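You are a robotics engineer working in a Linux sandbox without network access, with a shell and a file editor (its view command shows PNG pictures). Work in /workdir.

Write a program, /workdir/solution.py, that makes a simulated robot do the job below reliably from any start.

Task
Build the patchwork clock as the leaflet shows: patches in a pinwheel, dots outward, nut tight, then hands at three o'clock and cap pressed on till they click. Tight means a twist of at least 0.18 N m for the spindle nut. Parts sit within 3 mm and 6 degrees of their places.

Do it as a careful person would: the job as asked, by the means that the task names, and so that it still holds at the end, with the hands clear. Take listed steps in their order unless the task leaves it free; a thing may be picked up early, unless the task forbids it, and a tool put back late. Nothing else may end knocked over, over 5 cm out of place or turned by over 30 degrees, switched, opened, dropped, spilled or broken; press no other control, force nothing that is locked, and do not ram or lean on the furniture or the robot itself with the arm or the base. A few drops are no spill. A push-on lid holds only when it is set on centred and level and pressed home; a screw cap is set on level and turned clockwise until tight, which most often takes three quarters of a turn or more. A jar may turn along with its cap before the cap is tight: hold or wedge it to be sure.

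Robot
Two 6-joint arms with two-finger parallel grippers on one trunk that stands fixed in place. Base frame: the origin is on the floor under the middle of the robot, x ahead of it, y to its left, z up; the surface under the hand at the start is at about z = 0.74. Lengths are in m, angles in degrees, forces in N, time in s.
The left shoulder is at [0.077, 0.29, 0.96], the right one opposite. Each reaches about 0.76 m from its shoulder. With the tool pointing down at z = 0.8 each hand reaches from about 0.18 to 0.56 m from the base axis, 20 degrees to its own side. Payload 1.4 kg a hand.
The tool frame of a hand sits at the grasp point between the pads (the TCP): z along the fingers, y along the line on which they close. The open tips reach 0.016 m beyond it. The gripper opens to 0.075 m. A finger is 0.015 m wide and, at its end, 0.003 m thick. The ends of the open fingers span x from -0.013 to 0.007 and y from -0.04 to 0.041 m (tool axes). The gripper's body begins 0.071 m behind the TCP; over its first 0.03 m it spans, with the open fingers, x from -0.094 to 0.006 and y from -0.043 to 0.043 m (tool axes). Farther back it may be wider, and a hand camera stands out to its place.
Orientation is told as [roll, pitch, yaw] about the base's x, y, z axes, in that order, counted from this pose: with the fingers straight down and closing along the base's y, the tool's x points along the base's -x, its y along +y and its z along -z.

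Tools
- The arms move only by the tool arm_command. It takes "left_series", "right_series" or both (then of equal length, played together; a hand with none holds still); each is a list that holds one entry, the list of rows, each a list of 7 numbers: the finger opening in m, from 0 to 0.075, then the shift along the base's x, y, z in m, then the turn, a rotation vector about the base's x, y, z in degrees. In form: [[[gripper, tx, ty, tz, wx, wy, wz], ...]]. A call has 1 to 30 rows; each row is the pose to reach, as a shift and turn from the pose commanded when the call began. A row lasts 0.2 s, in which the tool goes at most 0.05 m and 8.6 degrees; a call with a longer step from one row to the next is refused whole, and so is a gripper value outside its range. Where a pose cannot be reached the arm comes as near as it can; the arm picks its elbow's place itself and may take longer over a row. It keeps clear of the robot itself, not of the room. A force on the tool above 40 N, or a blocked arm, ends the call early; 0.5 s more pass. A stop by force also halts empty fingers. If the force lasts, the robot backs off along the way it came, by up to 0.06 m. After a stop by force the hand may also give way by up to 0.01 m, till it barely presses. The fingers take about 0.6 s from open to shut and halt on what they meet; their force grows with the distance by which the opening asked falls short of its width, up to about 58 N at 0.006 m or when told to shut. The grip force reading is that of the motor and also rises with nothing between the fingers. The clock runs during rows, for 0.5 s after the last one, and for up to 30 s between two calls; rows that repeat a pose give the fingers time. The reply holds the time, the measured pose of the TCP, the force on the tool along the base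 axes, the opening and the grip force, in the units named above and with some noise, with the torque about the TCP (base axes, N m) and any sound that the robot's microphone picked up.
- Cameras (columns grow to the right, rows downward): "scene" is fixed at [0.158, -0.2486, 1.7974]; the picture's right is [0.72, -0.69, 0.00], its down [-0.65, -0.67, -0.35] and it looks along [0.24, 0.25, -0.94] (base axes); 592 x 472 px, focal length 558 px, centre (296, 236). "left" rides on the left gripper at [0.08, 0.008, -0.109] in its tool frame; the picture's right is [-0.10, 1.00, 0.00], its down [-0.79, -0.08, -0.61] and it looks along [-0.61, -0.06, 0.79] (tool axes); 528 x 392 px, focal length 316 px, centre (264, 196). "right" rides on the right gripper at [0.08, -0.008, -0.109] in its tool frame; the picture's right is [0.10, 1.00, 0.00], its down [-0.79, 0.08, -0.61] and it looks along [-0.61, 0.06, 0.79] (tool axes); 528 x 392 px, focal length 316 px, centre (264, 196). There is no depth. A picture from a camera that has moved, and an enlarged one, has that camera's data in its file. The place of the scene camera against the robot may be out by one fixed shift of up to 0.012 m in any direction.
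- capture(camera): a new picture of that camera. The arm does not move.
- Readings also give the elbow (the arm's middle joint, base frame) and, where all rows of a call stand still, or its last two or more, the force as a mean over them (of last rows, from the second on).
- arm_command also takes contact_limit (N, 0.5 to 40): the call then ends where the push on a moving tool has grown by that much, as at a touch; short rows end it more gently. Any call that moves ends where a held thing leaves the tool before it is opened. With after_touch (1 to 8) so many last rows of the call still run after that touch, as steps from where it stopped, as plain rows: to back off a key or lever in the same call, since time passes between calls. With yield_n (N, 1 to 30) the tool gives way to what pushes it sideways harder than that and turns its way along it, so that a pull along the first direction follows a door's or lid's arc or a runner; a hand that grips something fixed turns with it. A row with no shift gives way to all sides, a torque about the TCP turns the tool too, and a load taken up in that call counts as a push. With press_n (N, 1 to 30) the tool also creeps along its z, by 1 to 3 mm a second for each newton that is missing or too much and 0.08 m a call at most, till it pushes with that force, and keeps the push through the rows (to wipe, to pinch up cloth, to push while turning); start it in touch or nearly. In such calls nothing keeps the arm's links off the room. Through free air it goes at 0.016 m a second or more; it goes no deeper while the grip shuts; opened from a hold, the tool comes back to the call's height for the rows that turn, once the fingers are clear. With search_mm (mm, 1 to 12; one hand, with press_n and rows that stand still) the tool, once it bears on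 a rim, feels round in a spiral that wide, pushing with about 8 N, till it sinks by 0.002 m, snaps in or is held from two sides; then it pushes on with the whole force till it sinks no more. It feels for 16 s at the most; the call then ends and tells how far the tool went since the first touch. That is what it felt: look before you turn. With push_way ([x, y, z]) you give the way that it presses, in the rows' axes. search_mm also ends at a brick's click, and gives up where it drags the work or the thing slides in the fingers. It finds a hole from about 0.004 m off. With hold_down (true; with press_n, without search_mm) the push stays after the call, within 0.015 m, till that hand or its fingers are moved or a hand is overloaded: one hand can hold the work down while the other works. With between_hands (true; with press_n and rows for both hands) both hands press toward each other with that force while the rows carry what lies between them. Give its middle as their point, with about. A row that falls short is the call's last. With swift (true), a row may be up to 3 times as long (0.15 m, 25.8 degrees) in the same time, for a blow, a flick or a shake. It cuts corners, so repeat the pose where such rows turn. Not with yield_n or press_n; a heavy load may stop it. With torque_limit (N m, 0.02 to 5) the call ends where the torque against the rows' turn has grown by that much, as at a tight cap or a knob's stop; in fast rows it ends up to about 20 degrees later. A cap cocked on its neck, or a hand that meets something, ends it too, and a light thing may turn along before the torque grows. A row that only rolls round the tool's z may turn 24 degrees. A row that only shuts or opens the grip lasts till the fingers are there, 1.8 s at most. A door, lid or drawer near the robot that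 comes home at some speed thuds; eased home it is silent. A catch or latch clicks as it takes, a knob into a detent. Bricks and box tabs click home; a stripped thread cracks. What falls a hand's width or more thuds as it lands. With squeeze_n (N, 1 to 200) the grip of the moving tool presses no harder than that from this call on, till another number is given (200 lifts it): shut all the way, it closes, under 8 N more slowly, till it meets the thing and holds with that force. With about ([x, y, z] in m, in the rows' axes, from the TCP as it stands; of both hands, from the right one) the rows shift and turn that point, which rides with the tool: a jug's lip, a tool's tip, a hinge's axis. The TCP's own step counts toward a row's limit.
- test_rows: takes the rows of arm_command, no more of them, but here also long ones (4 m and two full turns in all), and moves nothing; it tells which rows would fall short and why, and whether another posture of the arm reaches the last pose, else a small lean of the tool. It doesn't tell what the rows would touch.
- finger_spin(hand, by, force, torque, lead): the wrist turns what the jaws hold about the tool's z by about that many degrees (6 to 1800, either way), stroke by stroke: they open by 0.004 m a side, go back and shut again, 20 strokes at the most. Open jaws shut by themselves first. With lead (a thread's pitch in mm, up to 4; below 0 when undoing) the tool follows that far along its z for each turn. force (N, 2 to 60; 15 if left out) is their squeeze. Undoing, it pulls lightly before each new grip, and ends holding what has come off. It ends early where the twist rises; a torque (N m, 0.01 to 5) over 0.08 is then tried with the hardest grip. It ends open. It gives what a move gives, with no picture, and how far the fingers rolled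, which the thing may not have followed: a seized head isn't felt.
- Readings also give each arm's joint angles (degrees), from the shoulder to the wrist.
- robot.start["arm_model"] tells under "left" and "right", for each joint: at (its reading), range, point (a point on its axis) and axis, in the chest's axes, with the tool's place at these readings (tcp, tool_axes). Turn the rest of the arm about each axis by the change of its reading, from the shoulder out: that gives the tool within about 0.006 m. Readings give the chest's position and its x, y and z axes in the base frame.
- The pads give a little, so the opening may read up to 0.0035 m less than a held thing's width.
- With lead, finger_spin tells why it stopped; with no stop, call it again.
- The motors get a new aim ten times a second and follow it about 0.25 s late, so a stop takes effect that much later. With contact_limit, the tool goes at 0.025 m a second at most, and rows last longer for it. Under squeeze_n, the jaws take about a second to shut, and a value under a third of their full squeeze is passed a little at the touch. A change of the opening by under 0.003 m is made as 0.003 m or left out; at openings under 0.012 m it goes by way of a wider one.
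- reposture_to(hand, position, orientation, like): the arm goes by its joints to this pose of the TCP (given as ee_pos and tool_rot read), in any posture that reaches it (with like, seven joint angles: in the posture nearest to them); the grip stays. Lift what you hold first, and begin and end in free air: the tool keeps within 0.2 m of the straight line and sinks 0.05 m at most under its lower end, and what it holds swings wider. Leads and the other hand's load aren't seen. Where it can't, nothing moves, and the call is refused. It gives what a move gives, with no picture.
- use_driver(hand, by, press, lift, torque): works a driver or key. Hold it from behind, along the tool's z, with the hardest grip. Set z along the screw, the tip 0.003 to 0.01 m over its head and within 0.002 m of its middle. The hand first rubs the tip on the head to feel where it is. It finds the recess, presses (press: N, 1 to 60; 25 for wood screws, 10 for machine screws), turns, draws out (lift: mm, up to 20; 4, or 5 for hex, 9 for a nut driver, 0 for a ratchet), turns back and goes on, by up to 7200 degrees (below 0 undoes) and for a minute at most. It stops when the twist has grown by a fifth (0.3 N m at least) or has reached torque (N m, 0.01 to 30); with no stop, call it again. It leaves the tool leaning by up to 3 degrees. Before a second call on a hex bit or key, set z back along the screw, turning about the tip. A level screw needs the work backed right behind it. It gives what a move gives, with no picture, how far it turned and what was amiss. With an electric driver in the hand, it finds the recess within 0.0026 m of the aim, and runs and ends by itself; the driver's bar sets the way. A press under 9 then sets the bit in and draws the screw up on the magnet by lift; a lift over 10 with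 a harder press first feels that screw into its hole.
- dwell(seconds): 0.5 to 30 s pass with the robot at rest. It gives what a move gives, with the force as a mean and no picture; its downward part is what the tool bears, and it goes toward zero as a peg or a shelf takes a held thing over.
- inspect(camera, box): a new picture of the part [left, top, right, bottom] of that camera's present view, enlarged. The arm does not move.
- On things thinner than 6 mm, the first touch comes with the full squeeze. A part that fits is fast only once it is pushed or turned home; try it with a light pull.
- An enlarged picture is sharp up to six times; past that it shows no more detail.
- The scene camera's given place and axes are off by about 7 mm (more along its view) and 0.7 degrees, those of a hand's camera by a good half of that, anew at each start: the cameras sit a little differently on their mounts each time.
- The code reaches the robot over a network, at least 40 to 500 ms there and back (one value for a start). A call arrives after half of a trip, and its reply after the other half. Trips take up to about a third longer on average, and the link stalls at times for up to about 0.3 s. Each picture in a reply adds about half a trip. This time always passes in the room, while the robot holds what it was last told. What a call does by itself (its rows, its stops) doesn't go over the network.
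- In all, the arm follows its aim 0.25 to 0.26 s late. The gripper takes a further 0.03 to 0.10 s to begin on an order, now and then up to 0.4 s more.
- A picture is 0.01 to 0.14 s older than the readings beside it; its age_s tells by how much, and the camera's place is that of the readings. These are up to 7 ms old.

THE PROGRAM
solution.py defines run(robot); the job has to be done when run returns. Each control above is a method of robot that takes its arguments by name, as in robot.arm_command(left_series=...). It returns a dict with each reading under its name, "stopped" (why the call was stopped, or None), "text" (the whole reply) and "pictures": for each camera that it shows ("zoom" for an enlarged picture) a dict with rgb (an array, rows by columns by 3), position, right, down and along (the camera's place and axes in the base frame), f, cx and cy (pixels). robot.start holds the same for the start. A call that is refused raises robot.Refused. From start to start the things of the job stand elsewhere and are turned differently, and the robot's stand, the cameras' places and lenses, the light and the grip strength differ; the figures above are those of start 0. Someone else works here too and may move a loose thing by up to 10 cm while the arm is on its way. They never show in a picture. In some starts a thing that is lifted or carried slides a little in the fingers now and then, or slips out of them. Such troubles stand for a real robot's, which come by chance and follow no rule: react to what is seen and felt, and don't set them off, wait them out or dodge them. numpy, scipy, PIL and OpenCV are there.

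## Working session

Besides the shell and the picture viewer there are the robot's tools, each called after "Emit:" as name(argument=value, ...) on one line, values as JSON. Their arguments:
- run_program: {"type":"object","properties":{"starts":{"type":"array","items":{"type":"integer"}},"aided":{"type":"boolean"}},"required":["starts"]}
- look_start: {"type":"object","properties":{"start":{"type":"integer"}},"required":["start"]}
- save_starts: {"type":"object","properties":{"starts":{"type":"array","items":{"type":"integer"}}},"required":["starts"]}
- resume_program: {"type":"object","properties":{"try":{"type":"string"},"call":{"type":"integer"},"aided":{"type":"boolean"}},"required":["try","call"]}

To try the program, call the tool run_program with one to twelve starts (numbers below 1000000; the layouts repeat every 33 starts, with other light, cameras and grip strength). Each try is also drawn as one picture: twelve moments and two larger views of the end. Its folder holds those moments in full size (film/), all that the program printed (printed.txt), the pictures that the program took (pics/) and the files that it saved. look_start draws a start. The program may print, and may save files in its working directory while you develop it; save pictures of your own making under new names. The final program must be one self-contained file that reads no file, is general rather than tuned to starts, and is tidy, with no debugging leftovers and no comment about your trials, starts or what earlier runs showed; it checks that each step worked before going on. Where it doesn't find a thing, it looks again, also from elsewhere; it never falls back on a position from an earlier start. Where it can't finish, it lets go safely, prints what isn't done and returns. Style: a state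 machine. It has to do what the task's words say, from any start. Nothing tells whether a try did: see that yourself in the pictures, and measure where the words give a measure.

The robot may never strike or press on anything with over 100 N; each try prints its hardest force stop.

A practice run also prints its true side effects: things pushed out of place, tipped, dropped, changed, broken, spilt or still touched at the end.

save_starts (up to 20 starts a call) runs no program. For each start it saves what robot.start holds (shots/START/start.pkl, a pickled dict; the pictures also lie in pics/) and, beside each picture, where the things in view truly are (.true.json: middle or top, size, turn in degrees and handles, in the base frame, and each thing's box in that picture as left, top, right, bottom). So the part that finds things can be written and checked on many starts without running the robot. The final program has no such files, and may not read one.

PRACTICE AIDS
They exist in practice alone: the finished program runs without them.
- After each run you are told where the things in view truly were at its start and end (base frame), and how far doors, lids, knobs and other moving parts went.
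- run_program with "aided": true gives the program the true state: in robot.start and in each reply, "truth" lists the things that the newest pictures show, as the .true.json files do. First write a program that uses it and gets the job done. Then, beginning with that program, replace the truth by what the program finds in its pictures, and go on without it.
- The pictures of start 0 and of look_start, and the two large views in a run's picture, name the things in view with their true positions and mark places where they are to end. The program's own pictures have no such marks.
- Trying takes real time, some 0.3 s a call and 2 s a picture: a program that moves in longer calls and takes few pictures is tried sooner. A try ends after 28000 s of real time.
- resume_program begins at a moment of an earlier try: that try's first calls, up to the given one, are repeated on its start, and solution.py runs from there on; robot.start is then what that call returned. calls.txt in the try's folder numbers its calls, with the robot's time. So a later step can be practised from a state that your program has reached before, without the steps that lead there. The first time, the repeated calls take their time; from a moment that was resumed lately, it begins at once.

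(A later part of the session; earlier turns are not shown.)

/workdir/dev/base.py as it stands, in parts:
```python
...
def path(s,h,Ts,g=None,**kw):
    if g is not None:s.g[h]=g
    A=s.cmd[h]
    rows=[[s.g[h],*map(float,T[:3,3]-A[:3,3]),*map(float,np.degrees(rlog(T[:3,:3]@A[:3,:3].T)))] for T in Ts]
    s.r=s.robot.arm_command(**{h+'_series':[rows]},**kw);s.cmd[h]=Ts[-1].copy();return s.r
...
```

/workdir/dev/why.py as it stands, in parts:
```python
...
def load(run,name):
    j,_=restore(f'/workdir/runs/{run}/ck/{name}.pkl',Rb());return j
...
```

View /workdir/runs/062_start309/film.png

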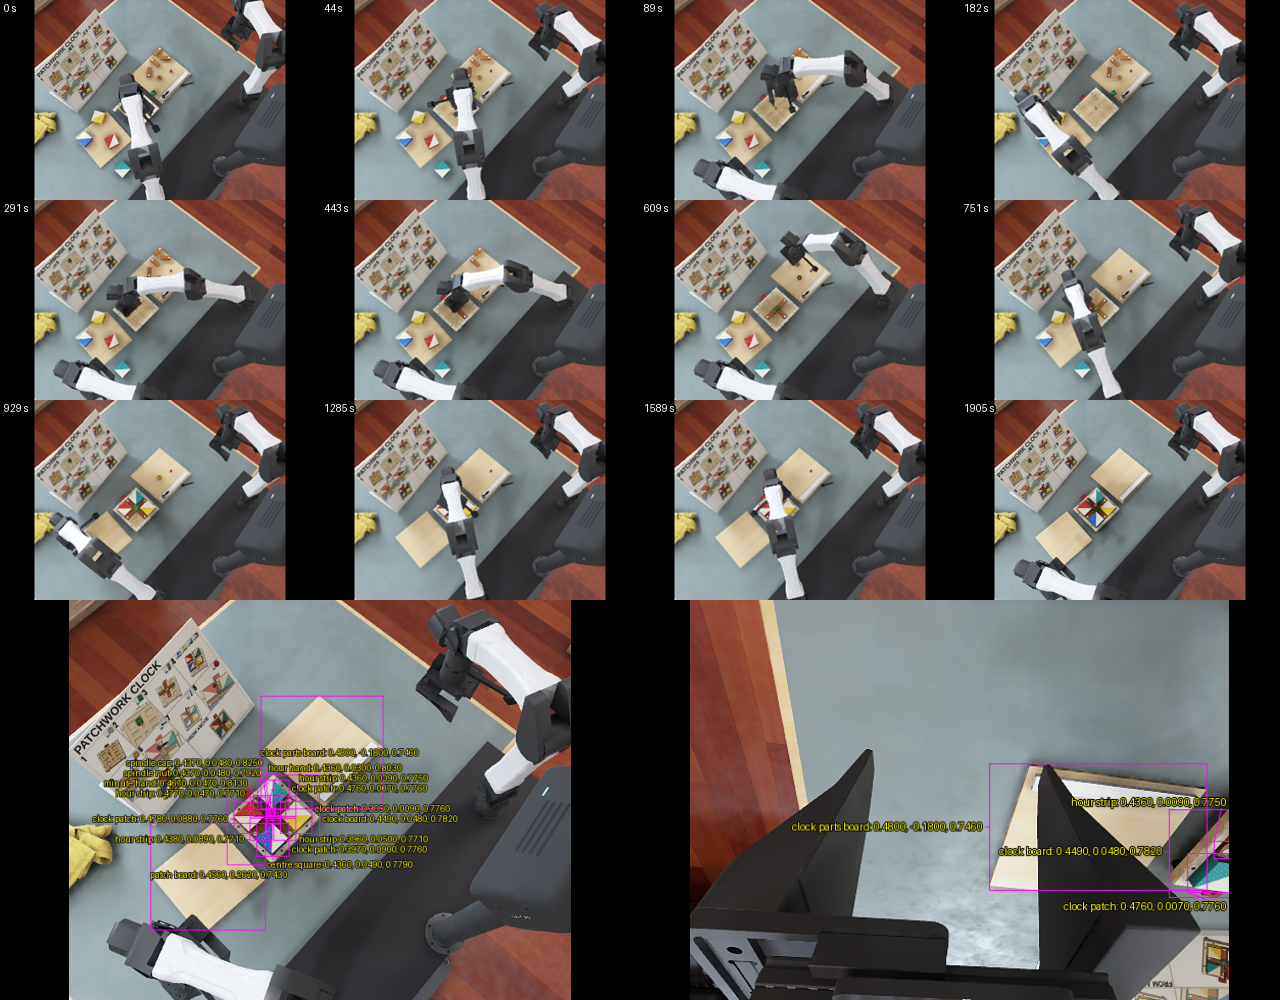

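```bash
cd /workdir && cp solution.py dev/sol_062.py && ls runs/062_start309 && ls runs/062_start309/pics | wc -l && head -5 runs/062_start309/calls.txt && cat src/g_job.py
```

```text
calls.txt
film
film.png
pics
printed.txt
solution.py
1092
1 1.0 s reposture_to
2 5.1 s arm_command
3 6.2 s reposture_to
4 8.2 s arm_command
5 12.3 s arm_command
from f_plan import *  #DEV


# ---------------------------------------------------------------- the job

ASTRAY, ASKEW, TRUE = range(3)
SQUEEZE = 50
MOST_ATTEMPTS = 24
MOST_TROUBLES = 50
MOST_STROKES = 45
STIFF_TWIST = 0.12
TIGHT_READING = 0.42  # N m; the reading holds up to 0.2 N m of the wrist's own friction
# Views are told by the camera's distance and the tool's swing, roll and pitch.
SEARCH_VIEWS = [(240, 0, 0, 0), (240, 0, 0, -20), (240, 55, 0, 0), (240, -55, 0, 0), (240, 0, 0, 40)]
REVIEW_VIEWS = [(240, 0, 0, -15), (240, 70, 0, -5), (240, -70, 0, -5)]
CALIBRATION_VIEWS = [(330, 0, 0, 0), (280, 55, 8, 10), (290, 80, -12, -5), (270, 5, 0, 25),
                     (280, -55, -8, 10), (290, -80, 12, -5)]


class Job:
    """A state machine: each state is a method that does one step and returns the next state."""

    def __init__(self, robot):
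        self.robot, self.bench = robot, Bench()
        self.arms = [Arm(robot, "left"), Arm(robot, "right")]
        self.arm = self.arms[0]     # the arm at work; the other one is parked
        self.part = None            # the part whose turn it is
        self.choice = None          # what the planner chose for the present step
        self.sighted = None         # the part's pose as the working arm sees it
        self.held = None            # the part's pose in the tool's frame while it is gripped
        self.depth_error = 0.0      # how much farther from the camera it is than it seems
        self.ledge = None           # the height over its seat that it is about to pass
        self.clock = None           # the clock's pose as the working arm saw it last
        self.review_due = False     # whether the seated parts have to be checked before the next one is taken
        self.misses = self.troubles = self.strokes = 0

    def run(self, state):
        while state:
            checkpoint(self, state)  #DEV
            try:
                state = state()
            except (Trouble, self.robot.Refused) as trouble:
                note("TROUBLE", trouble)  #DEV
                print(f"While in state '{state.__name__}': {trouble}")
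                self.troubles += 1
                state = self.recover if self.troubles < MOST_TROUBLES + 5 else self.report

    # Moving about

    def use(self, arm):
        """Parks the other arm if it was at work."""
        if self.arm is not arm:
            self.travel(self.arm.rest)
        self.arm = arm

    def arm_for(self, place):
        return self.arm if self.arm.side * place[1] > -40 else self.arms[int(place[1] < 0)]

    def rising(self, q):
        """Joint angles from q upward until the gripper and its load clear everything on the table."""
        arm, path = self.arm, [q]
        corners = gripper_corners(arm.width)
        if self.held is not None:
            corners = np.r_[corners, apply(self.held, self.part.shape.corners)]
        for _ in range(20):
            tool = arm.tool_at(path[-1])
            points = apply(tool, corners)
            apart = 0 if self.bench.clock is None else norm((points - self.bench.clock[:3, 3])[:, :2], axis=1)
            lack = (np.interp(apart, (130, 200), (TABLE + 112, TABLE + 65)) - points[:, 2]).max()
            if lack < 2:
                break
            rise = min(lack, 20)
            q = arm.joints_for(shifted(tool, rise * Z))
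            if q is None:
                q = path[-1] + np.eye(6)[1] * rise / jacobian(arm.side, path[-1], tool[:3, 3])[2, 1]
            path.append(q)
        return path

    def rise(self):
        path = self.rising(self.arm.q)[1:]
        if path:
            self.arm.glide(path)

    def travel(self, goal):
        if goal is None:
            raise Trouble("a pose is out of reach")
        up, down = self.rising(self.arm.q), self.rising(goal)
        across = [self.rising(q)[-1] for q in self.arm.spaced(up[-1], down[-1:], 34, 6)]
        self.arm.glide(up[1:] + across + down[-2::-1], 38)
        self.arm.synchronise()

    def steer(self, measure, tolerance, tries=14):
        """Corrects the arm until measure() gives a point and an error within the tolerance."""
        tolerance = np.array(tolerance, float)
        for ease in np.linspace(-0.6, 3.3, tries).clip(1):
            point, error = measure()
            note("  steer", error)  #DEV
            if (np.abs(error) < ease * tolerance).all():
                return
            self.arm.correct(point, error, tolerance)
        raise Trouble(f"the {self.arm.name} arm does not get to where it should")

    def tip_error(self, goal):
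        """The point between the fingertips, and its step to where it is at a pose of the tool."""
        return self.arm.tips, step_between(self.arm.tool @ pose(p=TIPS), goal @ pose(p=TIPS))

    def steer_on_clock(self, goal, tolerance):
        """Takes the tool by sight to a pose in the clock's frame."""
        def measure():
            self.see_clock()
            return self.tip_error(self.clock @ goal)

        self.steer(measure, tolerance)

    def look_at(self, arm, target, *how):
        q = viewpoint(arm, np.array(target, float), *how)
        if q is not None:
            self.use(arm)
            if self.held is None:
                arm.opening = WIDE_OPEN
            self.travel(q)
        return q is not None

    def let_go(self, opening, way):
        self.arm.open_to(opening)
        self.held = None
        self.arm.line_to(shifted(self.arm.tool, way), 6, free=False)

    # Seeing at close range

    def see_held(self, slack=1.0):
        """Checks that the part is still in the fingers, and notes how it sits there."""
        arm, part = self.arm, self.part
        if arm.width < width_across(part, inv(self.held)) - 7:
            raise Trouble(f"the {part.name} is not in the fingers")
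        part.last_seen = arm.tool[:3, 3]
        fit = self.bench.close_look(arm, part, arm.tool @ self.held, slack + 0.5)
        pivot = pose(p=apply(self.held, part.hub))
        enough = 0.7 if angle(self.held[:3, 2], (arm.mount @ fit.T)[:3, 2]) > 6 else 0.45
        for swing in (20, -20, 40, -40, 60, -60, 80, -80):
            if fit.score < enough:
                T = arm.tool @ pivot @ pose(ry(swing)) @ inv(pivot) @ self.held
                fit = better(fit, followed(fit.view, part.shape, T, 8, (6, 10)))
        note("  held", fit.score, fit.share_seen, step_between(self.held, arm.mount @ fit.T), "w", arm.width)  #DEV
        if fit.score < 0.35:
            raise Trouble(f"the {part.name} does not sit in the fingers as it should")
        held = part.turned_like(arm.mount @ fit.T, self.held)
        if part.shape.bladed and not fit.shows_blade:
            note("  blade unseen")  #DEV
            held = held @ pose(rz(yaw_of(inv(held) @ self.held)))
        sight, slip = arm.mount[:3, :3] @ unit(fit.T[:3, 3]), apply(held, part.hub) - apply(self.held, part.hub)
        believable = math.inf if slack > 1 else 0.15 + 2 * norm(np.cross(sight, slip))
        self.held = shifted(held, sight * (np.clip(slip @ sight, -believable, believable) - slip @ sight))

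    def see_clock(self):
        """Notes the clock's pose as the working arm's camera sees it now."""
        view = self.arm.look()
        if self.held is not None:
            view.gripper = view.gripper + self.part.shape.hulls(inv(self.arm.mount) @ self.held)
        fit = self.bench.track_clock(view)
        if not fit:
            self.bench.clock_lost = True
            raise Trouble("the clock is not where it was")
        self.clock = fit.in_room

    def see_seated(self, part, seat):
        """Looks at a seat; gives the part's fit there and how well it sits."""
        fit, into_clock = self.bench.close_look(self.arm, part, self.clock @ seat, 4), inv(self.clock)
        keep("seated " + part.name, view=fit.view, T=fit.T, clock=self.clock, seat=seat)  #DEV
        T = part.turned_like(into_clock @ fit.in_room, seat)
        seen = max(fit.score, fit.body_score) > 0.4 and not fit.lacks_print
        there = seen and part.sits(T, seat, apply(into_clock, self.arm.camera[:3, 3]))
        # The nut drags the square round a little, so until then the square has to be the truer.
        most_turn = 2.5 if part.kind == "square" and not self.strokes else 5
        true = fit.score > 0.4 and abs(yaw_of(inv(seat) @ T)) < most_turn
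        note("RESULT", part.name, there and true, fit.score, fit.share_seen, step_between(seat, T))  #DEV
        return fit, (TRUE if true else ASKEW) if there else ASTRAY

    def locked(self, part):
        """Whether a part cannot be set right any more: it has clicked on, lies under the nut or gives no more."""
        return part.fastenings > (0 if part.kind in SNAPPING else 2) or part.kind == "square" and self.strokes > 0

    def see_nut(self):
        """The height of the nut on the spindle."""
        part = self.part
        T = self.clock @ pose(p=Z * np.clip(part.T[2, 3] - self.clock[2, 3], 19, 27))
        fit = self.bench.close_look(self.arm, part, T, 6)
        if fit.score < 0.35:
            raise Trouble("the nut is not on the spindle")
        seen, eye = apply(inv(self.clock), np.array([fit.in_room[:3, 3], self.arm.camera[:3, 3]]))
        sight = seen - eye
        height = seen[2] - sight[2] * (seen[:2] @ sight[:2]) / (sight[:2] @ sight[:2])
        note("  nut", fit.score, seen, height, tilt_of(inv(self.clock) @ fit.in_room), "clock", self.clock[:3, 3], yaw_of(self.clock))  #DEV
        part.lies_at(self.clock @ pose(p=height * Z))
        return height

    def unconfirmed(self, seats):
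        """Looks at the clock from several sides; gives those of some parts that have to be seated anew."""
        grades = {part: ASKEW if part.fastenings > 2 else ASTRAY for part in seats}
        for arm, how in itertools.product(sorted(self.arms, key=lambda arm: arm is not self.arm), REVIEW_VIEWS):
            doubtful = [part for part in seats if grades[part] < TRUE]
            if doubtful and self.look_at(arm, self.bench.clock[:3, 3] + 20 * Z, *how):
                self.see_clock()
                grades.update({part: max(grades[part], self.see_seated(part, seats[part])[1]) for part in doubtful})
        for part in seats:
            part.askew = grades[part] == ASKEW and self.locked(part)
        return [part for part in seats if grades[part] < TRUE and not part.askew]

    def seek_clock(self, arm):
        places = [] if self.bench.clock is None else [self.bench.clock[:2, 3]]
        places += itertools.product((450, 570, 330), (50, 200, -100))
        for swing, place in itertools.product((0, 40), places):
            if self.look_at(arm, (*place, CLOCK_FLOOR), 350, swing) and self.bench.find_clock(arm.look()):
                return
        raise Trouble("the clock is nowhere to be seen")

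    def as_mapped(self, T):
        """A pose that is seen on the clock, freed of the arm's own error."""
        return self.bench.clock @ inv(self.clock) @ T

    def seat_error(self):
        """The step of the held part's foot to its seat, in the clock's frame."""
        foot = pose(p=Z * self.part.foot)
        here = inv(self.clock) @ shifted(self.arm.tool @ self.held, self.depth_error * self.sight())
        return step_between(here @ foot, self.part.turned_like(self.choice.T, here) @ foot)

    def foot(self):
        return apply(self.arm.tool @ self.held, Z * self.part.foot)

    def finger_gap(self):
        """How far the fingertips are above the square and the patches."""
        return apply(inv(self.clock) @ self.arm.tool, gripper_corners(self.arm.width))[:, 2].min() - FACE_TOP

    def sight(self):
        return unit(self.foot() - self.arm.camera[:3, 3])

    # States: getting to know the bench

    def begin(self):
        for arm in self.arms:
            arm.synchronise()
            arm.glide([arm.rest])
        return self.calibrate

    def calibrate(self):
        """Learns each camera's mount from its fingers, and the joints' offsets from views of the clock."""
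        bench, sightings = self.bench, []
        for arm in self.arms:
            self.seek_clock(arm)
            nominal, tips = inv(arm.mount), []
            for how in CALIBRATION_VIEWS:
                if self.look_at(arm, bench.clock[:3, 3], *how):
                    view = arm.look()
                    clock = bench.find_clock(view)
                    if clock:
                        bench.note_tab(clock)
                        sightings.append((arm, arm.q, clock.T))
                    view.blockers = []
                    fingers = Fit(view, fingers_shape(arm.width), nominal, 8, (6, 0.2))
                    if fingers.score > 0.6:
                        tips.append(fingers.T[:3, 3])
                        arm.mount = inv(pose(nominal[:3, :3], np.median(tips, axis=0)))
            note("mount", len(tips), np.median(tips, axis=0) - nominal[:3, 3], np.std(tips, axis=0))  #DEV
        misfit = fit_offsets(self.arms, sightings)
        quarters = bench.tab_votes.argmax()
        arm, q, T = sightings[-1]
        bench.clock = levelled(arm.tool_at(q) @ arm.mount @ T) @ pose(rz(90 * quarters))
        bench.tab_votes = np.roll(bench.tab_votes, -quarters)
        note("calibrated", len(sightings), misfit, bench.tab_votes, bench.clock[:3, 3], yaw_of(bench.clock))  #DEV
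        if misfit > 14 + 3 * self.troubles or bench.tab_votes[0] < bench.tab_votes[1:].max() + 1:
            raise Trouble("the views of the clock do not agree")
        return self.survey

    def survey(self):
        """Maps the boards and the parts on either side of the clock."""
        bench = self.bench
        for arm, ahead in itertools.product(reversed(self.arms), (70, -120, -20)):
            if self.look_at(arm, bench.clock[:3, 3] + (ahead, 230 * arm.side, -20), 340):
                bench.note_boards(arm.look())
        bench.map_boards()
        for (arm, board), ahead in itertools.product(zip(self.arms, bench.slabs), (-20, -125, 60)):
            if self.look_at(arm, board.T[:3, 3] + ahead * X, 320):
                bench.scan(arm)
        dump_world(self)  #DEV
        return self.choose

    # States: taking a part

    def choose(self):
        """Takes up the leaflet's next step."""
        last, part = self.part, self.bench.next_part()
        self.part = part
        if part is None:
            return self.review
        self.review_due |= last is not None and last.kind != part.kind and part.kind in ("patch", "nut")
        part.attempts += 1
        note("PART", part.name, part.attempts)  #DEV
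        if part.attempts > MOST_ATTEMPTS or self.troubles > MOST_TROUBLES:
            return self.finish
        return self.find if part.T is None else self.verify

    def find(self):
        """Searches the table for the part, beginning where it was last known to be."""
        part, bench = self.part, self.bench
< truncated lines 318-459 >
...      self.see_held(4)
            self.see_clock()
            return self.align
        part.fastenings = 0
        arm.line_to(shifted(arm.tool, 0.8 * rise), free=False)
        self.see_held(4)
        part.failed_grasps.pop()
        return self.carry

    def carry(self):
        """Decides from the way the part sits in the fingers whether it can go to its seat."""
        planner, grasp = Planner(self.bench, self.arms, self.part), inv(self.held)
        seating, detour = planner.seating(self.arm, grasp), RELAY_COST * (1 + self.part.relays)
        seating.cost += planner.unfitness(grasp)
        tell_choice(self, "seating", seating, None)  #DEV
        if seating.cost > (planner.seatable[0][0] if planner.seatable else 0) + detour:
            self.choice = planner.staging(self.arm, grasp)
            tell_choice(self, "staging", self.choice, None)  #DEV
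            if self.choice.arm is None:
                self.choice = planner.righting(self.arm, grasp)
                tell_choice(self, "righting", self.choice, None)  #DEV
            if self.choice.cost + detour < seating.cost:
                return self.set_down
        if seating.cost == math.inf:
            raise Trouble(f"there is nowhere to put the {self.part.name}")
        self.choice = seating
        return self.bring

    def set_down(self):
        """Sets the part on the table, to be taken again in a better way."""
        arm, part, place = self.arm, self.part, self.choice.T
        tool = place @ inv(self.held)
        tool[2, 3] += max(0, TABLE + 0.5 - apply(tool, gripper_corners(arm.width))[:, 2].min())
        rise = way_out(tool)
        self.travel(arm.joints_for(shifted(tool, rise)))
        if arm.empty:
            raise Trouble(f"the {part.name} is not in the fingers")
        part.last_seen = tool[:3, 3]
        arm.line_to(shifted(tool, 10 * Z), 8, free=False)
        arm.line_to(shifted(tool, -7 * Z), 3, free=False)
        landed = arm.tool @ self.held
        note("set down", step_between(place, landed), arm.force)  #DEV
        self.let_go(self.choice.opening, rise)
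        if tilt_of(place) < 1:
            part.lies_at(pose(rz(yaw_of(landed)), (*landed[:2, 3], place[2, 3])))
        part.relays += 1
        return self.choose

    # States: putting it in its place

    def bring(self):
        """Carries the part to a pose over its seat, clear of the spindle."""
        hover = self.bench.clock @ self.part.above(self.choice.T) @ inv(self.held)
        self.travel(self.arm.joints_for(hover))
        self.see_held(4)
        self.see_clock()
        change = step_between(hover, self.bench.clock @ self.part.above(self.choice.T) @ inv(self.held))
        if norm(change[:3]) > 15 or norm(change[3:]) > 7:
            raise Trouble(f"the clock has moved, or the {self.part.name} has slid in the fingers")
        self.see_held(1.2)
        return self.align

    def align(self):
        """Steers the part by sight to just above the next ledge that it has to pass."""
        arm, part, seat = self.arm, self.part, self.choice.T
        hover, eased, caught, before = 1.5, 0.0, 0, math.inf
        hunch = rz(137 * self.misses) @ X * 0.5 * math.sqrt(max(self.misses - 2, 0))
        for _ in range(40):
            error = self.seat_error()
            self.ledge, play = part.next_ledge(-error[2])
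            gap, drift = -error[2] - self.ledge, arm.sinking(self.foot()) @ self.clock[:3, :3] * (1, 1, 0)

            def way_to(gap):
                lead = drift * min(gap + play - 0.3, hover + 1.5)
                return error[:3] + (part.above(seat, self.ledge + gap) - seat)[:3, 3] - lead + hunch

            aside, far = norm(way_to(gap)), max(gap - hover - 1.5, 0)
            note("  seat", error, "ledge", self.ledge, "gap", gap, "aside", aside, "F", arm.force)  #DEV
            if norm(error[3:5]) > 9:
                raise Trouble(f"the {part.name} has turned in the fingers")
            if gap < -PASSED:
                return self.lower
            allowed = 0.25 + play / 3 + eased + 0.15 * far
            aligned = aside < allowed and np.abs(error[3:]).max() < 1.1 + allowed
            if aligned and not far or part.kind == "nut" and -error[2] < part.ledges[-1][0] - 0.7:
                return self.insert
            eased += 0.04 * (not far)
            caught, before = (caught + 1) * (abs(aside - before) < 0.1 * aside), aside
            if caught > 1 and not far:
                hover = min(max(hover, gap) + 0.6, 3.5)
            error[:3] = way_to(max(0.3 * gap if aligned else gap + 1.2 * (caught > 0 and far > 0), hover))
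            slack, tilt = 0.6 * allowed, 0.7 if gap > 6 else 1.2
            arm.correct(self.foot(), (error.reshape(2, 3) @ self.clock[:3, :3].T).ravel(),
                        np.array([slack, slack, 0.9 + far / 6, tilt, tilt, 0.8]), gap > 0.5 and caught < 2)
            if caught or gap < 0.5:
                self.see_held()
            self.see_clock()
        raise Trouble(f"the {part.name} does not come into line with its seat")

    def insert(self):
        """Lets the part sink past the ledge; if it lands on it, that tells the error of its seen depth."""
        part, gap = self.part, -self.seat_error()[2] - self.ledge
        if self.arm.sink(self.foot(), max(gap, 1), 2) < gap + PASSED + 0.7:
            self.arm.sink(self.foot(), 0, 5 if part.on_spindle else 3)
        self.see_held()
        self.see_clock()
        gap = -self.seat_error()[2] - self.ledge
        note("  insert", self.seat_error(), "gap", gap, "depth", self.depth_error, "sight", self.sight() @ self.bench.clock[:3, :3])  #DEV
        if part.kind == "nut" and self.ledge + gap < part.ledges[-1][0] + (1 if self.misses else -0.6):
            return self.screw
        on_bevel = not part.on_spindle and -PASSED < self.ledge + gap - part.ledges[-1][0] < 0.3
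        if gap > -PASSED or on_bevel:
            self.misses += 1
            self.depth_error -= 0.7 * np.clip(gap, -2, 2) / self.sight()[2] * part.on_spindle
            if self.misses > 9:
                raise Trouble(f"the {part.name} does not go in")
        return self.wiggle if on_bevel else self.align

    def wiggle(self):
        """Works in a tenon that has caught on the edge of its pocket."""
        way = self.clock[:3, :2] @ self.seat_error()[:2]
        self.arm.rub([way, *way + at_height(circle(0.7, 8), 0), way], self.foot(), 3)
        self.arm.sink(self.foot(), 0, 3)
        self.see_held()
        self.see_clock()
        note("  wiggle", way, self.seat_error())  #DEV
        return self.align

    def lower(self):
        """Slides the part down its pocket or its step of the spindle, turning it true."""
        part, before, clock = self.part, math.inf, self.clock
        low_enough = 3.5 if part.kind in FASTENED else 0.8
        for _ in range(8):
            error = self.seat_error()
            note("  lower", error)  #DEV
            height, turn_needed = -error[2], error[5]
            dragging = norm(step_between(clock, self.clock)) > 7
            stuck = self.arm.clicked and part.shape.bladed or part.fastenings or dragging
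            if stuck or (height < low_enough or height > before - 0.4) and abs(turn_needed) < 1.2:
                break
            self.arm.correct(self.foot(), np.r_[-self.clock[:3, 2] * max(height - 4, 0), 0, 0, turn_needed],
                             np.array([0.3, 0.3, 0.5, 1, 1, 0.8]), False)
            self.arm.sink(self.foot(), 1, 4)
            self.see_held()
            self.see_clock()
            before = height
        return {"nut": self.screw, "hand": self.click, "cap": self.click}.get(part.kind, self.release)

    def tamp(self):
        """Presses and rubs a strip that has tipped up between the patches home, with the shut fingers."""
        arm, hover = self.choice.arm, shifted(self.choice.T, 20 * Z)
        if arm is None:
            raise Trouble(f"the {self.part.name} is out of reach")
        self.use(arm)
        arm.opening = self.choice.opening
        self.travel(arm.joints_for(self.bench.clock @ hover))
        self.steer_on_clock(hover, (3, 3, 4, 3, 3, 4))
        self.steer_on_clock(self.choice.T, (2, 2, 2.5, 3, 3, 4))
        arm.sink(arm.tips, 8, 4)
        oval = at_height(circle(1, 12) * (13, 5), 0) @ rz(yaw_of(self.part.T)).T
        arm.rub([*oval, *oval, 0 * Z], arm.tips, 4)
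        self.part.fastenings += 1
        self.rise()
        return self.choose

    def screw(self):
        """Turns the nut by one stroke of the wrist, or until it grows stiff."""
        arm, hub = self.arm, apply(self.arm.tool @ self.held, self.part.hub)
        self.strokes += 1
        note("  finger gap", self.finger_gap())  #DEV
        if self.finger_gap() < 2.5:
            return self.regrip
        try:
            arm.bear_along(arm.circling(hub, 6, 40) or [arm.q], hub, 4, torque_limit=STIFF_TWIST)
        except Stopped:
            note("stroke stopped", self.strokes, arm.q, arm.torque)  #DEV
            return self.tighten
        note("stroke", self.strokes, arm.q, "lag", arm.aim - arm.q, arm.force, arm.torque, "w", arm.width, "dp", apply(arm.tool @ self.held, self.part.hub) - hub)  #DEV
        return self.regrip

    def regrip(self):
        """Lets go of the nut, turns the wrist back and takes hold again by sight."""
        part = self.part
        if self.held is not None:
            part.lies_at(self.arm.tool @ self.held)
            self.let_go(50, 10 * Z)
        if self.strokes > MOST_STROKES:
            return self.finish
        self.choice = min((longest_stroke(arm, part, part.T[:3, 3]) for arm in self.arms),
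                          key=lambda choice: choice.cost + 4 * (choice.arm is not self.arm))
        arm, grasp = self.choice.arm, self.choice.T
        if arm is None:
            raise Trouble("the nut is out of reach")
        self.use(arm)
        arm.opening = self.choice.opening
        self.travel(arm.joints_for(shifted(grasp, part.T[:3, 3] + STROKE_HOVER * Z)))
        self.see_clock()
        height = self.see_nut()
        goal = pose(rz(-yaw_of(self.clock)), height * Z) @ grasp
        arm.line_to(self.clock @ goal, 6, free=False)
        self.steer_on_clock(goal, (1.2, 1.2, 0.9, 2.5, 2.5, 6))
        self.held, self.choice.T = inv(arm.tool) @ self.clock @ pose(p=height * Z), part.seats[0]
        self.held[1, 3] = self.depth_error = 0.0
        part.lose()
        arm.grip(SQUEEZE)
        return self.screw

    def tighten(self):
        """Turns the nut on in small steps, bearing down so that the clock stays put, until the twist is enough."""
        arm, hub = self.arm, apply(self.arm.tool @ self.held, self.part.hub)
        twists = []
        for q in arm.circling(hub, 2, 30):
            arm.bear_along([q], hub, 11)
            twists.append(arm.twist)
            if self.finger_gap() < 0.3:
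                break
            note("  tighten", arm.q[5], arm.twist, "lag", arm.aim - arm.q, arm.force, "w", arm.width, "gap", self.finger_gap())  #DEV
            if arm.twist > TIGHT_READING + 0.08 or np.greater(twists, TIGHT_READING).sum() > 2:
                self.part.fastenings += 1
                return self.release
            if len(twists) > 9 and max(twists[-4:]) < 2 * STIFF_TWIST:
                return self.screw
        return self.regrip

    def click(self):
        """Presses harder and harder until the part is heard to snap on."""
        for force in (10, 18, 25, 31):
            if not self.arm.clicked:
                self.arm.sink(self.foot(), 1, force)
                note("  click", force, self.arm.clicked, self.seat_error())  #DEV
        return self.release

    def release(self):
        """Lets go, and checks from above that the part sits in its place."""
        arm, part = self.arm, self.part
        part.fastenings += arm.clicked and part.kind in SNAPPING
        left_at = inv(self.clock) @ arm.tool @ self.held
        self.let_go(self.choice.opening, 20 * Z)
        self.rise()
        arm.open_to(WIDE_OPEN)
        self.see_clock()
        fit, grade = self.see_seated(part, self.choice.T)
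        if grade == TRUE and (part.fastenings or part.kind not in FASTENED):
            part.seat = self.choice.T
            return self.choose
        fit = max(fit, self.bench.close_look(arm, part, self.clock @ left_at, 4), key=by_score)
        if max(fit.score, fit.body_score) > 0.45 or part.fastenings:
            part.lies_at(self.as_mapped(fit.in_room), 1.0 if part.fastenings else fit.score + 0.25)
        return self.choose

    # States: troubles and the end

    def recover(self):
        """Brings the arm clear after a step has failed, and picks up the work again."""
        arm, part, bench = self.arm, self.part, self.bench
        if not bench.slabs:
            return self.calibrate if self.troubles < 8 else self.finish
        if self.held is not None and arm.empty:
            self.held = None
            arm.open_to(self.choice.opening)
        if self.held is not None and bench.threaded(part, arm.tool @ self.held):
            return self.release
        self.rise()
        if bench.clock_lost:
            self.seek_clock(arm)
        if self.held is None:
            if part is not None and part.seat is None:
                part.lose()
            self.review_due = True
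            return self.choose
        part.attempts += 1
        try:
            self.see_held(8)
            if part.attempts % 4 and self.troubles < MOST_TROUBLES:
                return self.carry
        except Trouble:
            self.held = part.clamped(shifted(self.held, TIPS - apply(self.held, part.hub)), self.held[1, :3])
        self.choice = Planner(bench, self.arms, part).righting(arm, inv(self.held))
        return self.set_down if self.choice.arm else self.finish

    def review(self):
        """Checks every seated part once more; those that are out of place are seated anew."""
        bench = self.bench
        astray = self.unconfirmed({part: part.seat for part in bench.parts if part.seat is not None})
        for part in astray:
            part.lies_at(bench.clock @ part.seat)
        self.review_due = False
        return self.choose if self.part else self.finish

    def finish(self):
        """Parks the arm, after laying on the table anything that it still holds."""
        arm = self.arm
        self.travel(arm.rest)
        if self.held is not None:
            points = np.r_[gripper_corners(arm.width), apply(self.held, self.part.shape.corners)]
            height = apply(arm.tool, points)[:, 2].min() - TABLE
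            arm.line_to(shifted(arm.tool, -height * Z), 8, free=False)
            self.let_go(WIDE_OPEN, height * Z)
        return self.report

    def report(self):
        undone = [part.name for part in self.bench.parts if part.seat is None or part.askew]
        print("Not done: " + ", ".join(undone) + "." if undone else "The clock is built.")


def run(robot):
    job = Job(robot)
    job.run(job.begin)
```

```bash
cd /workdir && sed -n 316,462p src/g_job.py; cat dev/mont.py; cat dev/stub_full.py; ls runs/062_start309/pics | sed -n '1,6p;1085,1092p'; ls runs/062_start309/film
```

```text
                    return self.verify
        print(f"The {part.name} is nowhere to be seen.")
        part.searches += 1
        return self.choose if part.searches < 3 else self.finish

    def verify(self):
        """Looks from other sides at a part whose sighting is doubtful."""
        part = self.part
        for how in SEARCH_VIEWS:
            place = apply(part.T, part.shape.middle)
            if part.belief < FAIR and self.look_at(self.arm_for(place), place, *how):
                self.bench.identify(self.arm, place, [part], True)
        part.belief = max(part.belief, FAIR)
        return self.plan

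    def plan(self):
        """Decides what has to be done with the part where it is."""
        part, bench = self.part, self.bench
        if self.review_due:
            return self.review
        if part is not bench.next_part():
            return self.choose
        seat = bench.seat_near(part)
        if seat is not None and not self.unconfirmed({part: seat}):
            part.T, part.seat = None, seat
            return self.choose
        if seat is not None and part.kind == "strip" and bench.seated("patch"):
            self.choice = Planner(bench, self.arms, part).tamping(seat)
            return self.tamp
        if part.kind == "nut" and bench.threaded(part, part.T) and part.T[2, 3] < bench.clock[2, 3] + 36:
            return self.regrip
        self.choice = Planner(bench, self.arms, part).first_grasp()
        tell_choice(self, "plan", self.choice, part.T)  #DEV
        if self.choice.arm:
            return self.approach
        self.choice = Planner(bench, self.arms, part).touching()
        if self.choice.arm is None or bench.threaded(part, part.T):
            bench.doubt(part)
            raise Trouble(f"there is no way to take the {part.name}")
        return self.slide

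    def slide(self):
        """Draws a part that cannot be taken where it lies to a better place, under the shut fingertips."""
        arm, part, tool = self.choice.arm, self.part, self.choice.T
        way = Planner(self.bench, self.arms, part).way_free()
        self.use(arm)
        arm.opening = WIDE_OPEN
        part.failed_grasps.append((arm.name, inv(part.T) @ tool))
        self.travel(arm.joints_for(shifted(tool, way_out(tool))))
        fit = self.bench.close_look(arm, part, part.T, 14, (6, 6))
        note("slide", arm.name, way, fit.score, fit.body_score, tool[:3, 2], arm.q, step_between(part.T, fit.in_room))  #DEV
        if min(fit.score, fit.body_score) < 0.6:
            self.bench.doubt(part)
            raise Trouble(f"the {part.name} is not where it was")
        tool = shifted(tool, apply(fit.in_room, part.hub) - apply(part.T, part.hub) + 5 * Z)
        arm.open_to(self.choice.opening)
        self.steer(lambda: self.tip_error(tool), (1.5, 1.5, 2, 4, 4, 4))
        arm.sink(arm.tips, 6, 4)
        arm.rub(np.linspace(0, way, 13), arm.tips, 4)
        part.lose()
        self.rise()
        return self.choose

    def approach(self):
        """Hovers over the part and checks that it, and what lies round it, are where they were."""
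        part, bench, choice = self.part, self.bench, self.choice
        arm, planned, tool = choice.arm, part.T, part.T @ choice.T
        self.use(arm)
        arm.opening = choice.opening if bench.over_clock(planned[:3, 3], 30) else WIDE_OPEN
        part.failed_grasps.append((arm.name, choice.T))
        self.travel(arm.joints_for(shifted(tool, way_out(tool))))
        fit = right_way_up(bench.close_look(arm, part, planned, 14, (6, 6)))
        if fit.score < 0.45 or fit.body_score < 0.3:
            bench.doubt(part)
            bench.scan(arm, part)
            self.rise()
            return self.choose
        self.sighted, threaded = part.turned_like(fit.in_room, planned), bench.threaded(part, planned)
        if bench.over_clock(planned[:3, 3]):
            self.see_clock()
            part.lies_at(bench.rested(part, self.as_mapped(self.sighted)))
            if bench.mistaken(part, part.T):
                bench.doubt(part)
                raise Trouble(f"another part was taken for the {part.name}")
        else:
            bench.recheck_round(arm, part, self.sighted)
        change = step_between(planned, part.T)
        crowding, _ = Planner(bench, self.arms, part).room(part.T @ choice.T, width_across(part, choice.T),
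                                                           way_out(tool))
        note("approach", fit.score, change, step_between(part.T, self.sighted), crowding)  #DEV
        moved_off = norm(change[:3]) > 10 or norm(change[3:]) > 12 or threaded != bench.threaded(part, part.T)
        if moved_off or crowding > choice.cost + 2:
            self.rise()
            return self.choose
        return self.pick

    def pick(self):
        """Lowers the open fingers round the part by sight, grips it and lifts it."""
        arm, part, grasp = self.arm, self.part, self.choice.T
        rise, R, threaded = way_out(part.T @ grasp), part.T[:3, :3], self.bench.threaded(part, part.T)
        hub = apply(self.sighted, part.hub)

        def goal(share):
            lying = rz(yaw_of(self.sighted @ inv(part.T))) @ R
            return shifted(pose(lying, apply(self.sighted, part.hub) - lying @ part.hub) @ grasp, rise * share)

        def measure(share):
            fit = self.bench.close_look(arm, part, self.sighted, 2, (2, 1.5))
            if fit.score < 0.5:
                fit = self.bench.close_look(arm, part, self.sighted, 9 if share else 4)
            if fit.score > FAIR and angle(fit.in_room[:3, 2], R[:, 2]) > 25:
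                raise Trouble(f"the {part.name} has tipped over")
            if fit.score > 0.4 and norm(apply(fit.in_room, part.hub) - hub) < 14:
                self.sighted = part.turned_like(fit.in_room, part.T)
            elif share:
                raise Trouble(f"the {part.name} is not where it was")
            return self.tip_error(goal(share))

        above = (apply(part.T, part.body)[:, 2].max() - apply(part.T @ grasp, 16 * Z)[2] + 7) / rise[2]
        arm.opening = self.choice.opening
        arm.line_to(goal(above))
        self.steer(lambda: measure(above), (1.5, 1.5, 3, 2, 2, 2))
        arm.line_to(goal(0.08), 6, free=False)
        self.steer(lambda: measure(0), (1, 1, 0.9, 2.5, 2.5, 1.5))
        self.held = part.clamped(inv(arm.tool) @ self.sighted, grasp[:3, 1])
        self.depth_error, self.misses = 0.0, 0
        part.lose()
        arm.grip(SQUEEZE)
        if threaded:
            self.choice = replace(self.choice, T=part.seats[0])
            self.see_held(4)
            self.see_clock()
            return self.align
        part.fastenings = 0
        arm.line_to(shifted(arm.tool, 0.8 * rise), free=False)
        self.see_held(4)
        part.failed_grasps.pop()
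        return self.carry

    def carry(self):
        """Decides from the way the part sits in the fingers whether it can go to its seat."""
        planner, grasp = Planner(self.bench, self.arms, self.part), inv(self.held)
        seating, detour = planner.seating(self.arm, grasp), RELAY_COST * (1 + self.part.relays)
        seating.cost += planner.unfitness(grasp)
        tell_choice(self, "seating", seating, None)  #DEV
        if seating.cost > (planner.seatable[0][0] if planner.seatable else 0) + detour:
            self.choice = planner.staging(self.arm, grasp)
import sys
from PIL import Image
def mont(files,out,cols,scale=1.0):
    ims=[Image.open(f).convert('RGB') for f in files]
    ims=[i.resize((int(i.width*scale),int(i.height*scale)),Image.LANCZOS) for i in ims]
    w=max(i.width for i in ims);h=max(i.height for i in ims)
    rows=(len(ims)+cols-1)//cols
    M=Image.new('RGB',(w*cols,h*rows))
    for k,i in enumerate(ims): M.paste(i,((k%cols)*w,(k//cols)*h))
    M.save(out)
if __name__=='__main__':
    mont(sys.argv[4:],sys.argv[1],int(sys.argv[2]),float(sys.argv[3]))
import sys; sys.path.insert(0,'/workdir/dev')
from devsol import *
import time
T0=time.time()
def hook(job,state):
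    if job.troubles>=14 or time.time()-T0>7000: raise StopIteration
def run(robot):
    main(robot,hook=hook)
000_left.json
000_left.png
000_right.json
000_right.png
000_scene.json
000_scene.png
993_left.json
993_left.png
994_zoom.json
994_zoom.png
996_left.json
996_left.png
998_left.json
998_left.png
00_0s.png
01_44s.png
02_89s.png
03_182s.png
04_291s.png
05_443s.png
06_609s.png
07_751s.png
08_929s.png
09_1285s.png
10_1589s.png
11_1905s.png
```

```bash
cd /workdir && cat > dev/picl.py <<'E'
import sys,json,glob,os,numpy as np
d=sys.argv[1]; a,b=int(sys.argv[2]),int(sys.argv[3])
calls={int(l.split()[0]):l.split() for l in open(d+'/calls.txt')}
fs=sorted(glob.glob(d+'/pics/*.json'),key=lambda f:int(os.path.basename(f).split('_')[0]))
out=[]
for f in fs:
    n=os.path.basename(f)[:-5]; k=int(n.split('_')[0])
    if not a<=k<=b or 'zoom' in n or 'scene' in n: continue
    j=json.load(open(f))
    p=np.array(j['position'])*1000
    if p[2]>float(sys.argv[4]): out.append(f"{n}@{calls.get(k,['',''])[1]}:{p.round().astype(int).tolist()}")
print('  '.join(out))
E
python3 dev/picl.py runs/062_start309 250 1194 945; cat runs/062_start309/pics/993_left.json
```

```text
272_right@383.5:[443, -51, 970]  295_right@415.7:[286, 51, 956]  321_right@451.6:[299, 50, 961]  342_right@488.4:[434, -99, 955]  365_right@535.7:[439, -93, 958]  414_left@600.6:[445, 194, 956]  458_left@654.0:[443, 182, 963]  536_right@761.3:[340, -42, 990]  566_left@810.4:[387, 98, 971]  595_left@849.1:[384, 93, 967]  613_left@874.2:[372, 2, 955]  616_left@878.4:[378, 4, 949]  649_left@925.9:[371, 9, 963]  670_left@955.8:[393, 85, 968]  701_left@998.1:[398, 92, 968]  728_left@1036.7:[287, 94, 962]  760_left@1078.3:[291, 93, 957]  764_left@1083.0:[367, 94, 1001]  776_left@1100.0:[367, 8, 1005]  796_right@1136.4:[348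, -1, 948]  1010_left@1614.8:[499, 123, 963]  1035_left@1659.9:[444, 143, 945]  1083_left@1731.8:[447, 140, 961]  1125_left@1799.1:[342, 51, 960]  1128_left@1801.2:[344, 51, 947]  1130_left@1803.8:[344, 51, 948]  1179_left@1874.9:[345, 50, 968]
{"position": [0.3824, -0.0556, 0.914], "right": [-0.8968, 0.4405, -0.0418], "down": [0.2469, 0.5766, 0.7789], "along": [0.3671, 0.6881, -0.6258], "f": 316.5, "cx": 264.0, "cy": 196.0, "age_s": 0.034}
```

```bash
cd /workdir && python3 dev/picl.py runs/062_start309 795 1012 900 | fold -w 200 | head -20; P=runs/062_start309/pics; python3 dev/mont.py dev/m1.png 4 0.75 $P/536_right.png $P/566_left.png $P/595_left.png $P/649_left.png $P/701_left.png $P/728_left.png $P/760_left.png $P/764_left.png $P/776_left.png $P/796_right.png $P/1010_left.png $P/1179_left.png
```

```text
796_right@1136.4:[348, -1, 948]  799_right@1141.3:[347, 0, 938]  802_right@1156.2:[348, 0, 937]  806_right@1170.7:[347, -1, 929]  808_right@1171.8:[348, 0, 927]  810_right@1175.2:[349, 0, 926]  812_ri
ght@1177.4:[349, 1, 923]  814_right@1189.5:[348, 1, 920]  818_right@1202.9:[348, 1, 915]  820_right@1208.0:[347, 1, 915]  823_right@1212.3:[348, 0, 915]  825_right@1214.5:[349, 2, 912]  827_right@1216
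.8:[349, 1, 909]  834_right@1237.3:[349, 1, 909]  854_left@1291.5:[380, -55, 920]  857_left@1297.5:[387, -54, 904]  859_left@1310.5:[388, -54, 906]  869_left@1333.0:[383, -54, 918]  872_left@1347.0:[3
87, -53, 903]  874_left@1351.0:[387, -54, 906]  883_left@1372.0:[383, -54, 919]  886_left@1385.2:[389, -54, 906]  889_left@1391.9:[388, -55, 904]  891_left@1403.0:[387, -54, 904]  893_left@1404.5:[387
, -54, 905]  902_left@1429.2:[381, -53, 918]  905_left@1442.8:[387, -54, 904]  907_left@1444.2:[386, -55, 905]  917_left@1456.8:[381, -54, 919]  920_left@1470.4:[387, -54, 904]  929_left@1492.8:[381, 
-54, 915]  932_left@1495.5:[388, -53, 902]  934_left@1508.2:[388, -54, 904]  944_left@1523.0:[382, -54, 917]  947_left@1528.5:[388, -54, 902]  949_left@1531.8:[388, -54, 903]  958_left@1543.2:[382, -5
5, 916]  961_left@1545.7:[389, -55, 901]  963_left@1550.9:[387, -55, 902]  973_left@1562.4:[382, -55, 914]  978_left@1569.8:[389, -56, 902]  982_left@1574.6:[388, -56, 901]  984_left@1578.1:[388, -56,
 901]  993_left@1589.0:[382, -56, 914]  1010_left@1614.8:[499, 123, 963]
```

View /workdir/dev/m1.png

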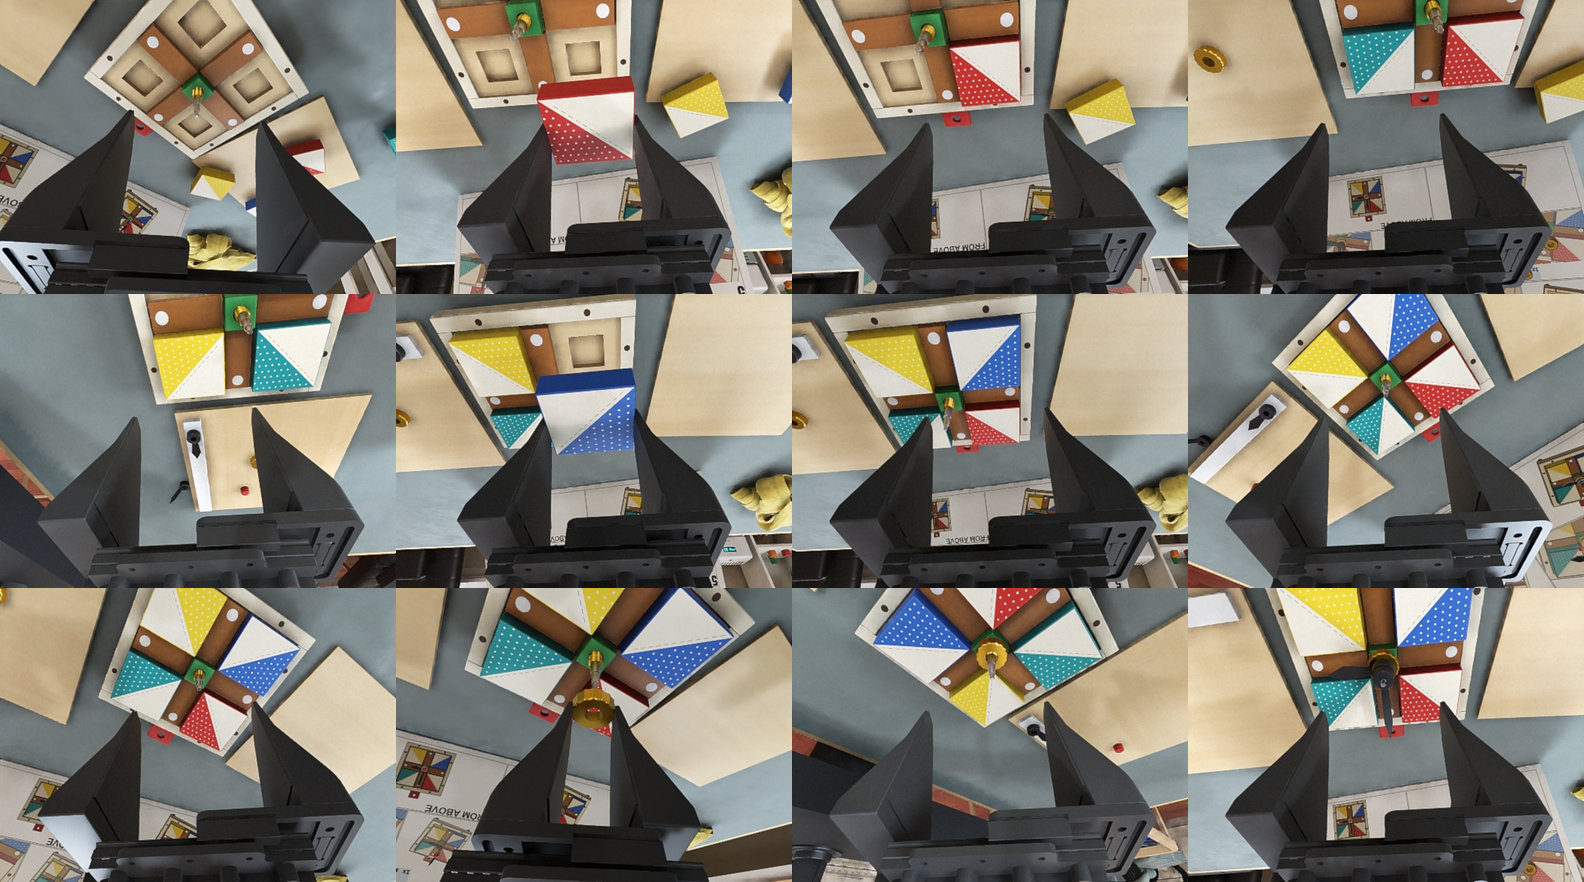

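```bash
cd /workdir && P=runs/062_start309/pics; ls $P | grep png | sort -n | awk -F_ '($1>=536&&$1<=546)||($1>=690&&$1<=706)||($1>=760&&$1<=785)||($1>=1175)' | tr '\n' ' '; tail -22 runs/062_start309/calls.txt | tr '\n' ';'; cat runs/062_start309/printed.txt
```

```text
536_right.png 537_zoom.png 538_zoom.png 539_zoom.png 540_zoom.png 541_zoom.png 546_zoom.png 690_zoom.png 691_left.png 695_zoom.png 696_left.png 701_left.png 702_zoom.png 706_zoom.png 760_left.png 761_zoom.png 764_left.png 765_zoom.png 766_zoom.png 767_zoom.png 768_zoom.png 769_zoom.png 770_zoom.png 771_zoom.png 772_zoom.png 773_zoom.png 776_left.png 777_zoom.png 782_zoom.png 785_zoom.png 1179_left.png 1180_zoom.png 1185_zoom.png 1187_zoom.png 1189_zoom.png 1191_zoom.png 1194_zoom.png 1197_zoom.png 1198_right.png 1199_zoom.png 1201_right.png 1203_right.png 1205_right.png 1207_right.png 1212_zoom.png 1213_right.png 1222_right.png 1223_zoom.png 1226_right.png 1227_zoom.png 1228_zoom.png 1229_zoom.png 1230_zoom.png 1231_zoom.png 1232_zoom.png 1233_zoom.png 1234_zoom.png 1235_zoom.png 1236_zoom.png 1237_zoom.png 1238_zoom.png 1239_zoom.png 1242_right.png 1243_zoom.png 1244_zoom.png 1248_right.png 1249_zoom.png 1254_left.png 1255_zoom.png 1258_left.png 1259_zoom.png 1262_left.png 1263_zoom.png 1173 1859.3 s inspect;1174 1860.1 s inspect;1175 1866.9 s arm_command;1176 1868.0 s reposture_to;1177 1868.4 s capture;1178 1869.2 s inspect;1179 1874.9 s arm_command;1180 1876.0 s reposture_to;1181 1880.7 s arm_command;1182 1881.8 s reposture_to;1183 1882.1 s capture;1184 1882.9 s inspect;1185 1887.0 s arm_command;1186 1888.1 s reposture_to;1187 1888.5 s capture;1188 1889.2 s inspect;1189 1895.8 s arm_command;1190 1896.9 s reposture_to;1191 1897.3 s capture;1192 1898.1 s inspect;1193 1903.5 s arm_command;1194 1904.6 s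 reposture_to;Not done: strip 2.
```

```bash
cd /workdir && P=runs/062_start309/pics; python3 dev/mont.py dev/m1.png 4 0.6 $P/538_zoom.png $P/539_zoom.png $P/540_zoom.png $P/541_zoom.png $P/702_zoom.png $P/766_zoom.png $P/767_zoom.png $P/777_zoom.png $P/1229_zoom.png $P/1243_zoom.png $P/1244_zoom.png $P/1249_zoom.png $P/1255_zoom.png $P/1259_zoom.png $P/1263_zoom.png $P/1262_left.png; python3 -c "
from PIL import Image; print(Image.open('/workdir/dev/m1.png').size)"
```

```text
(1264, 940)
```

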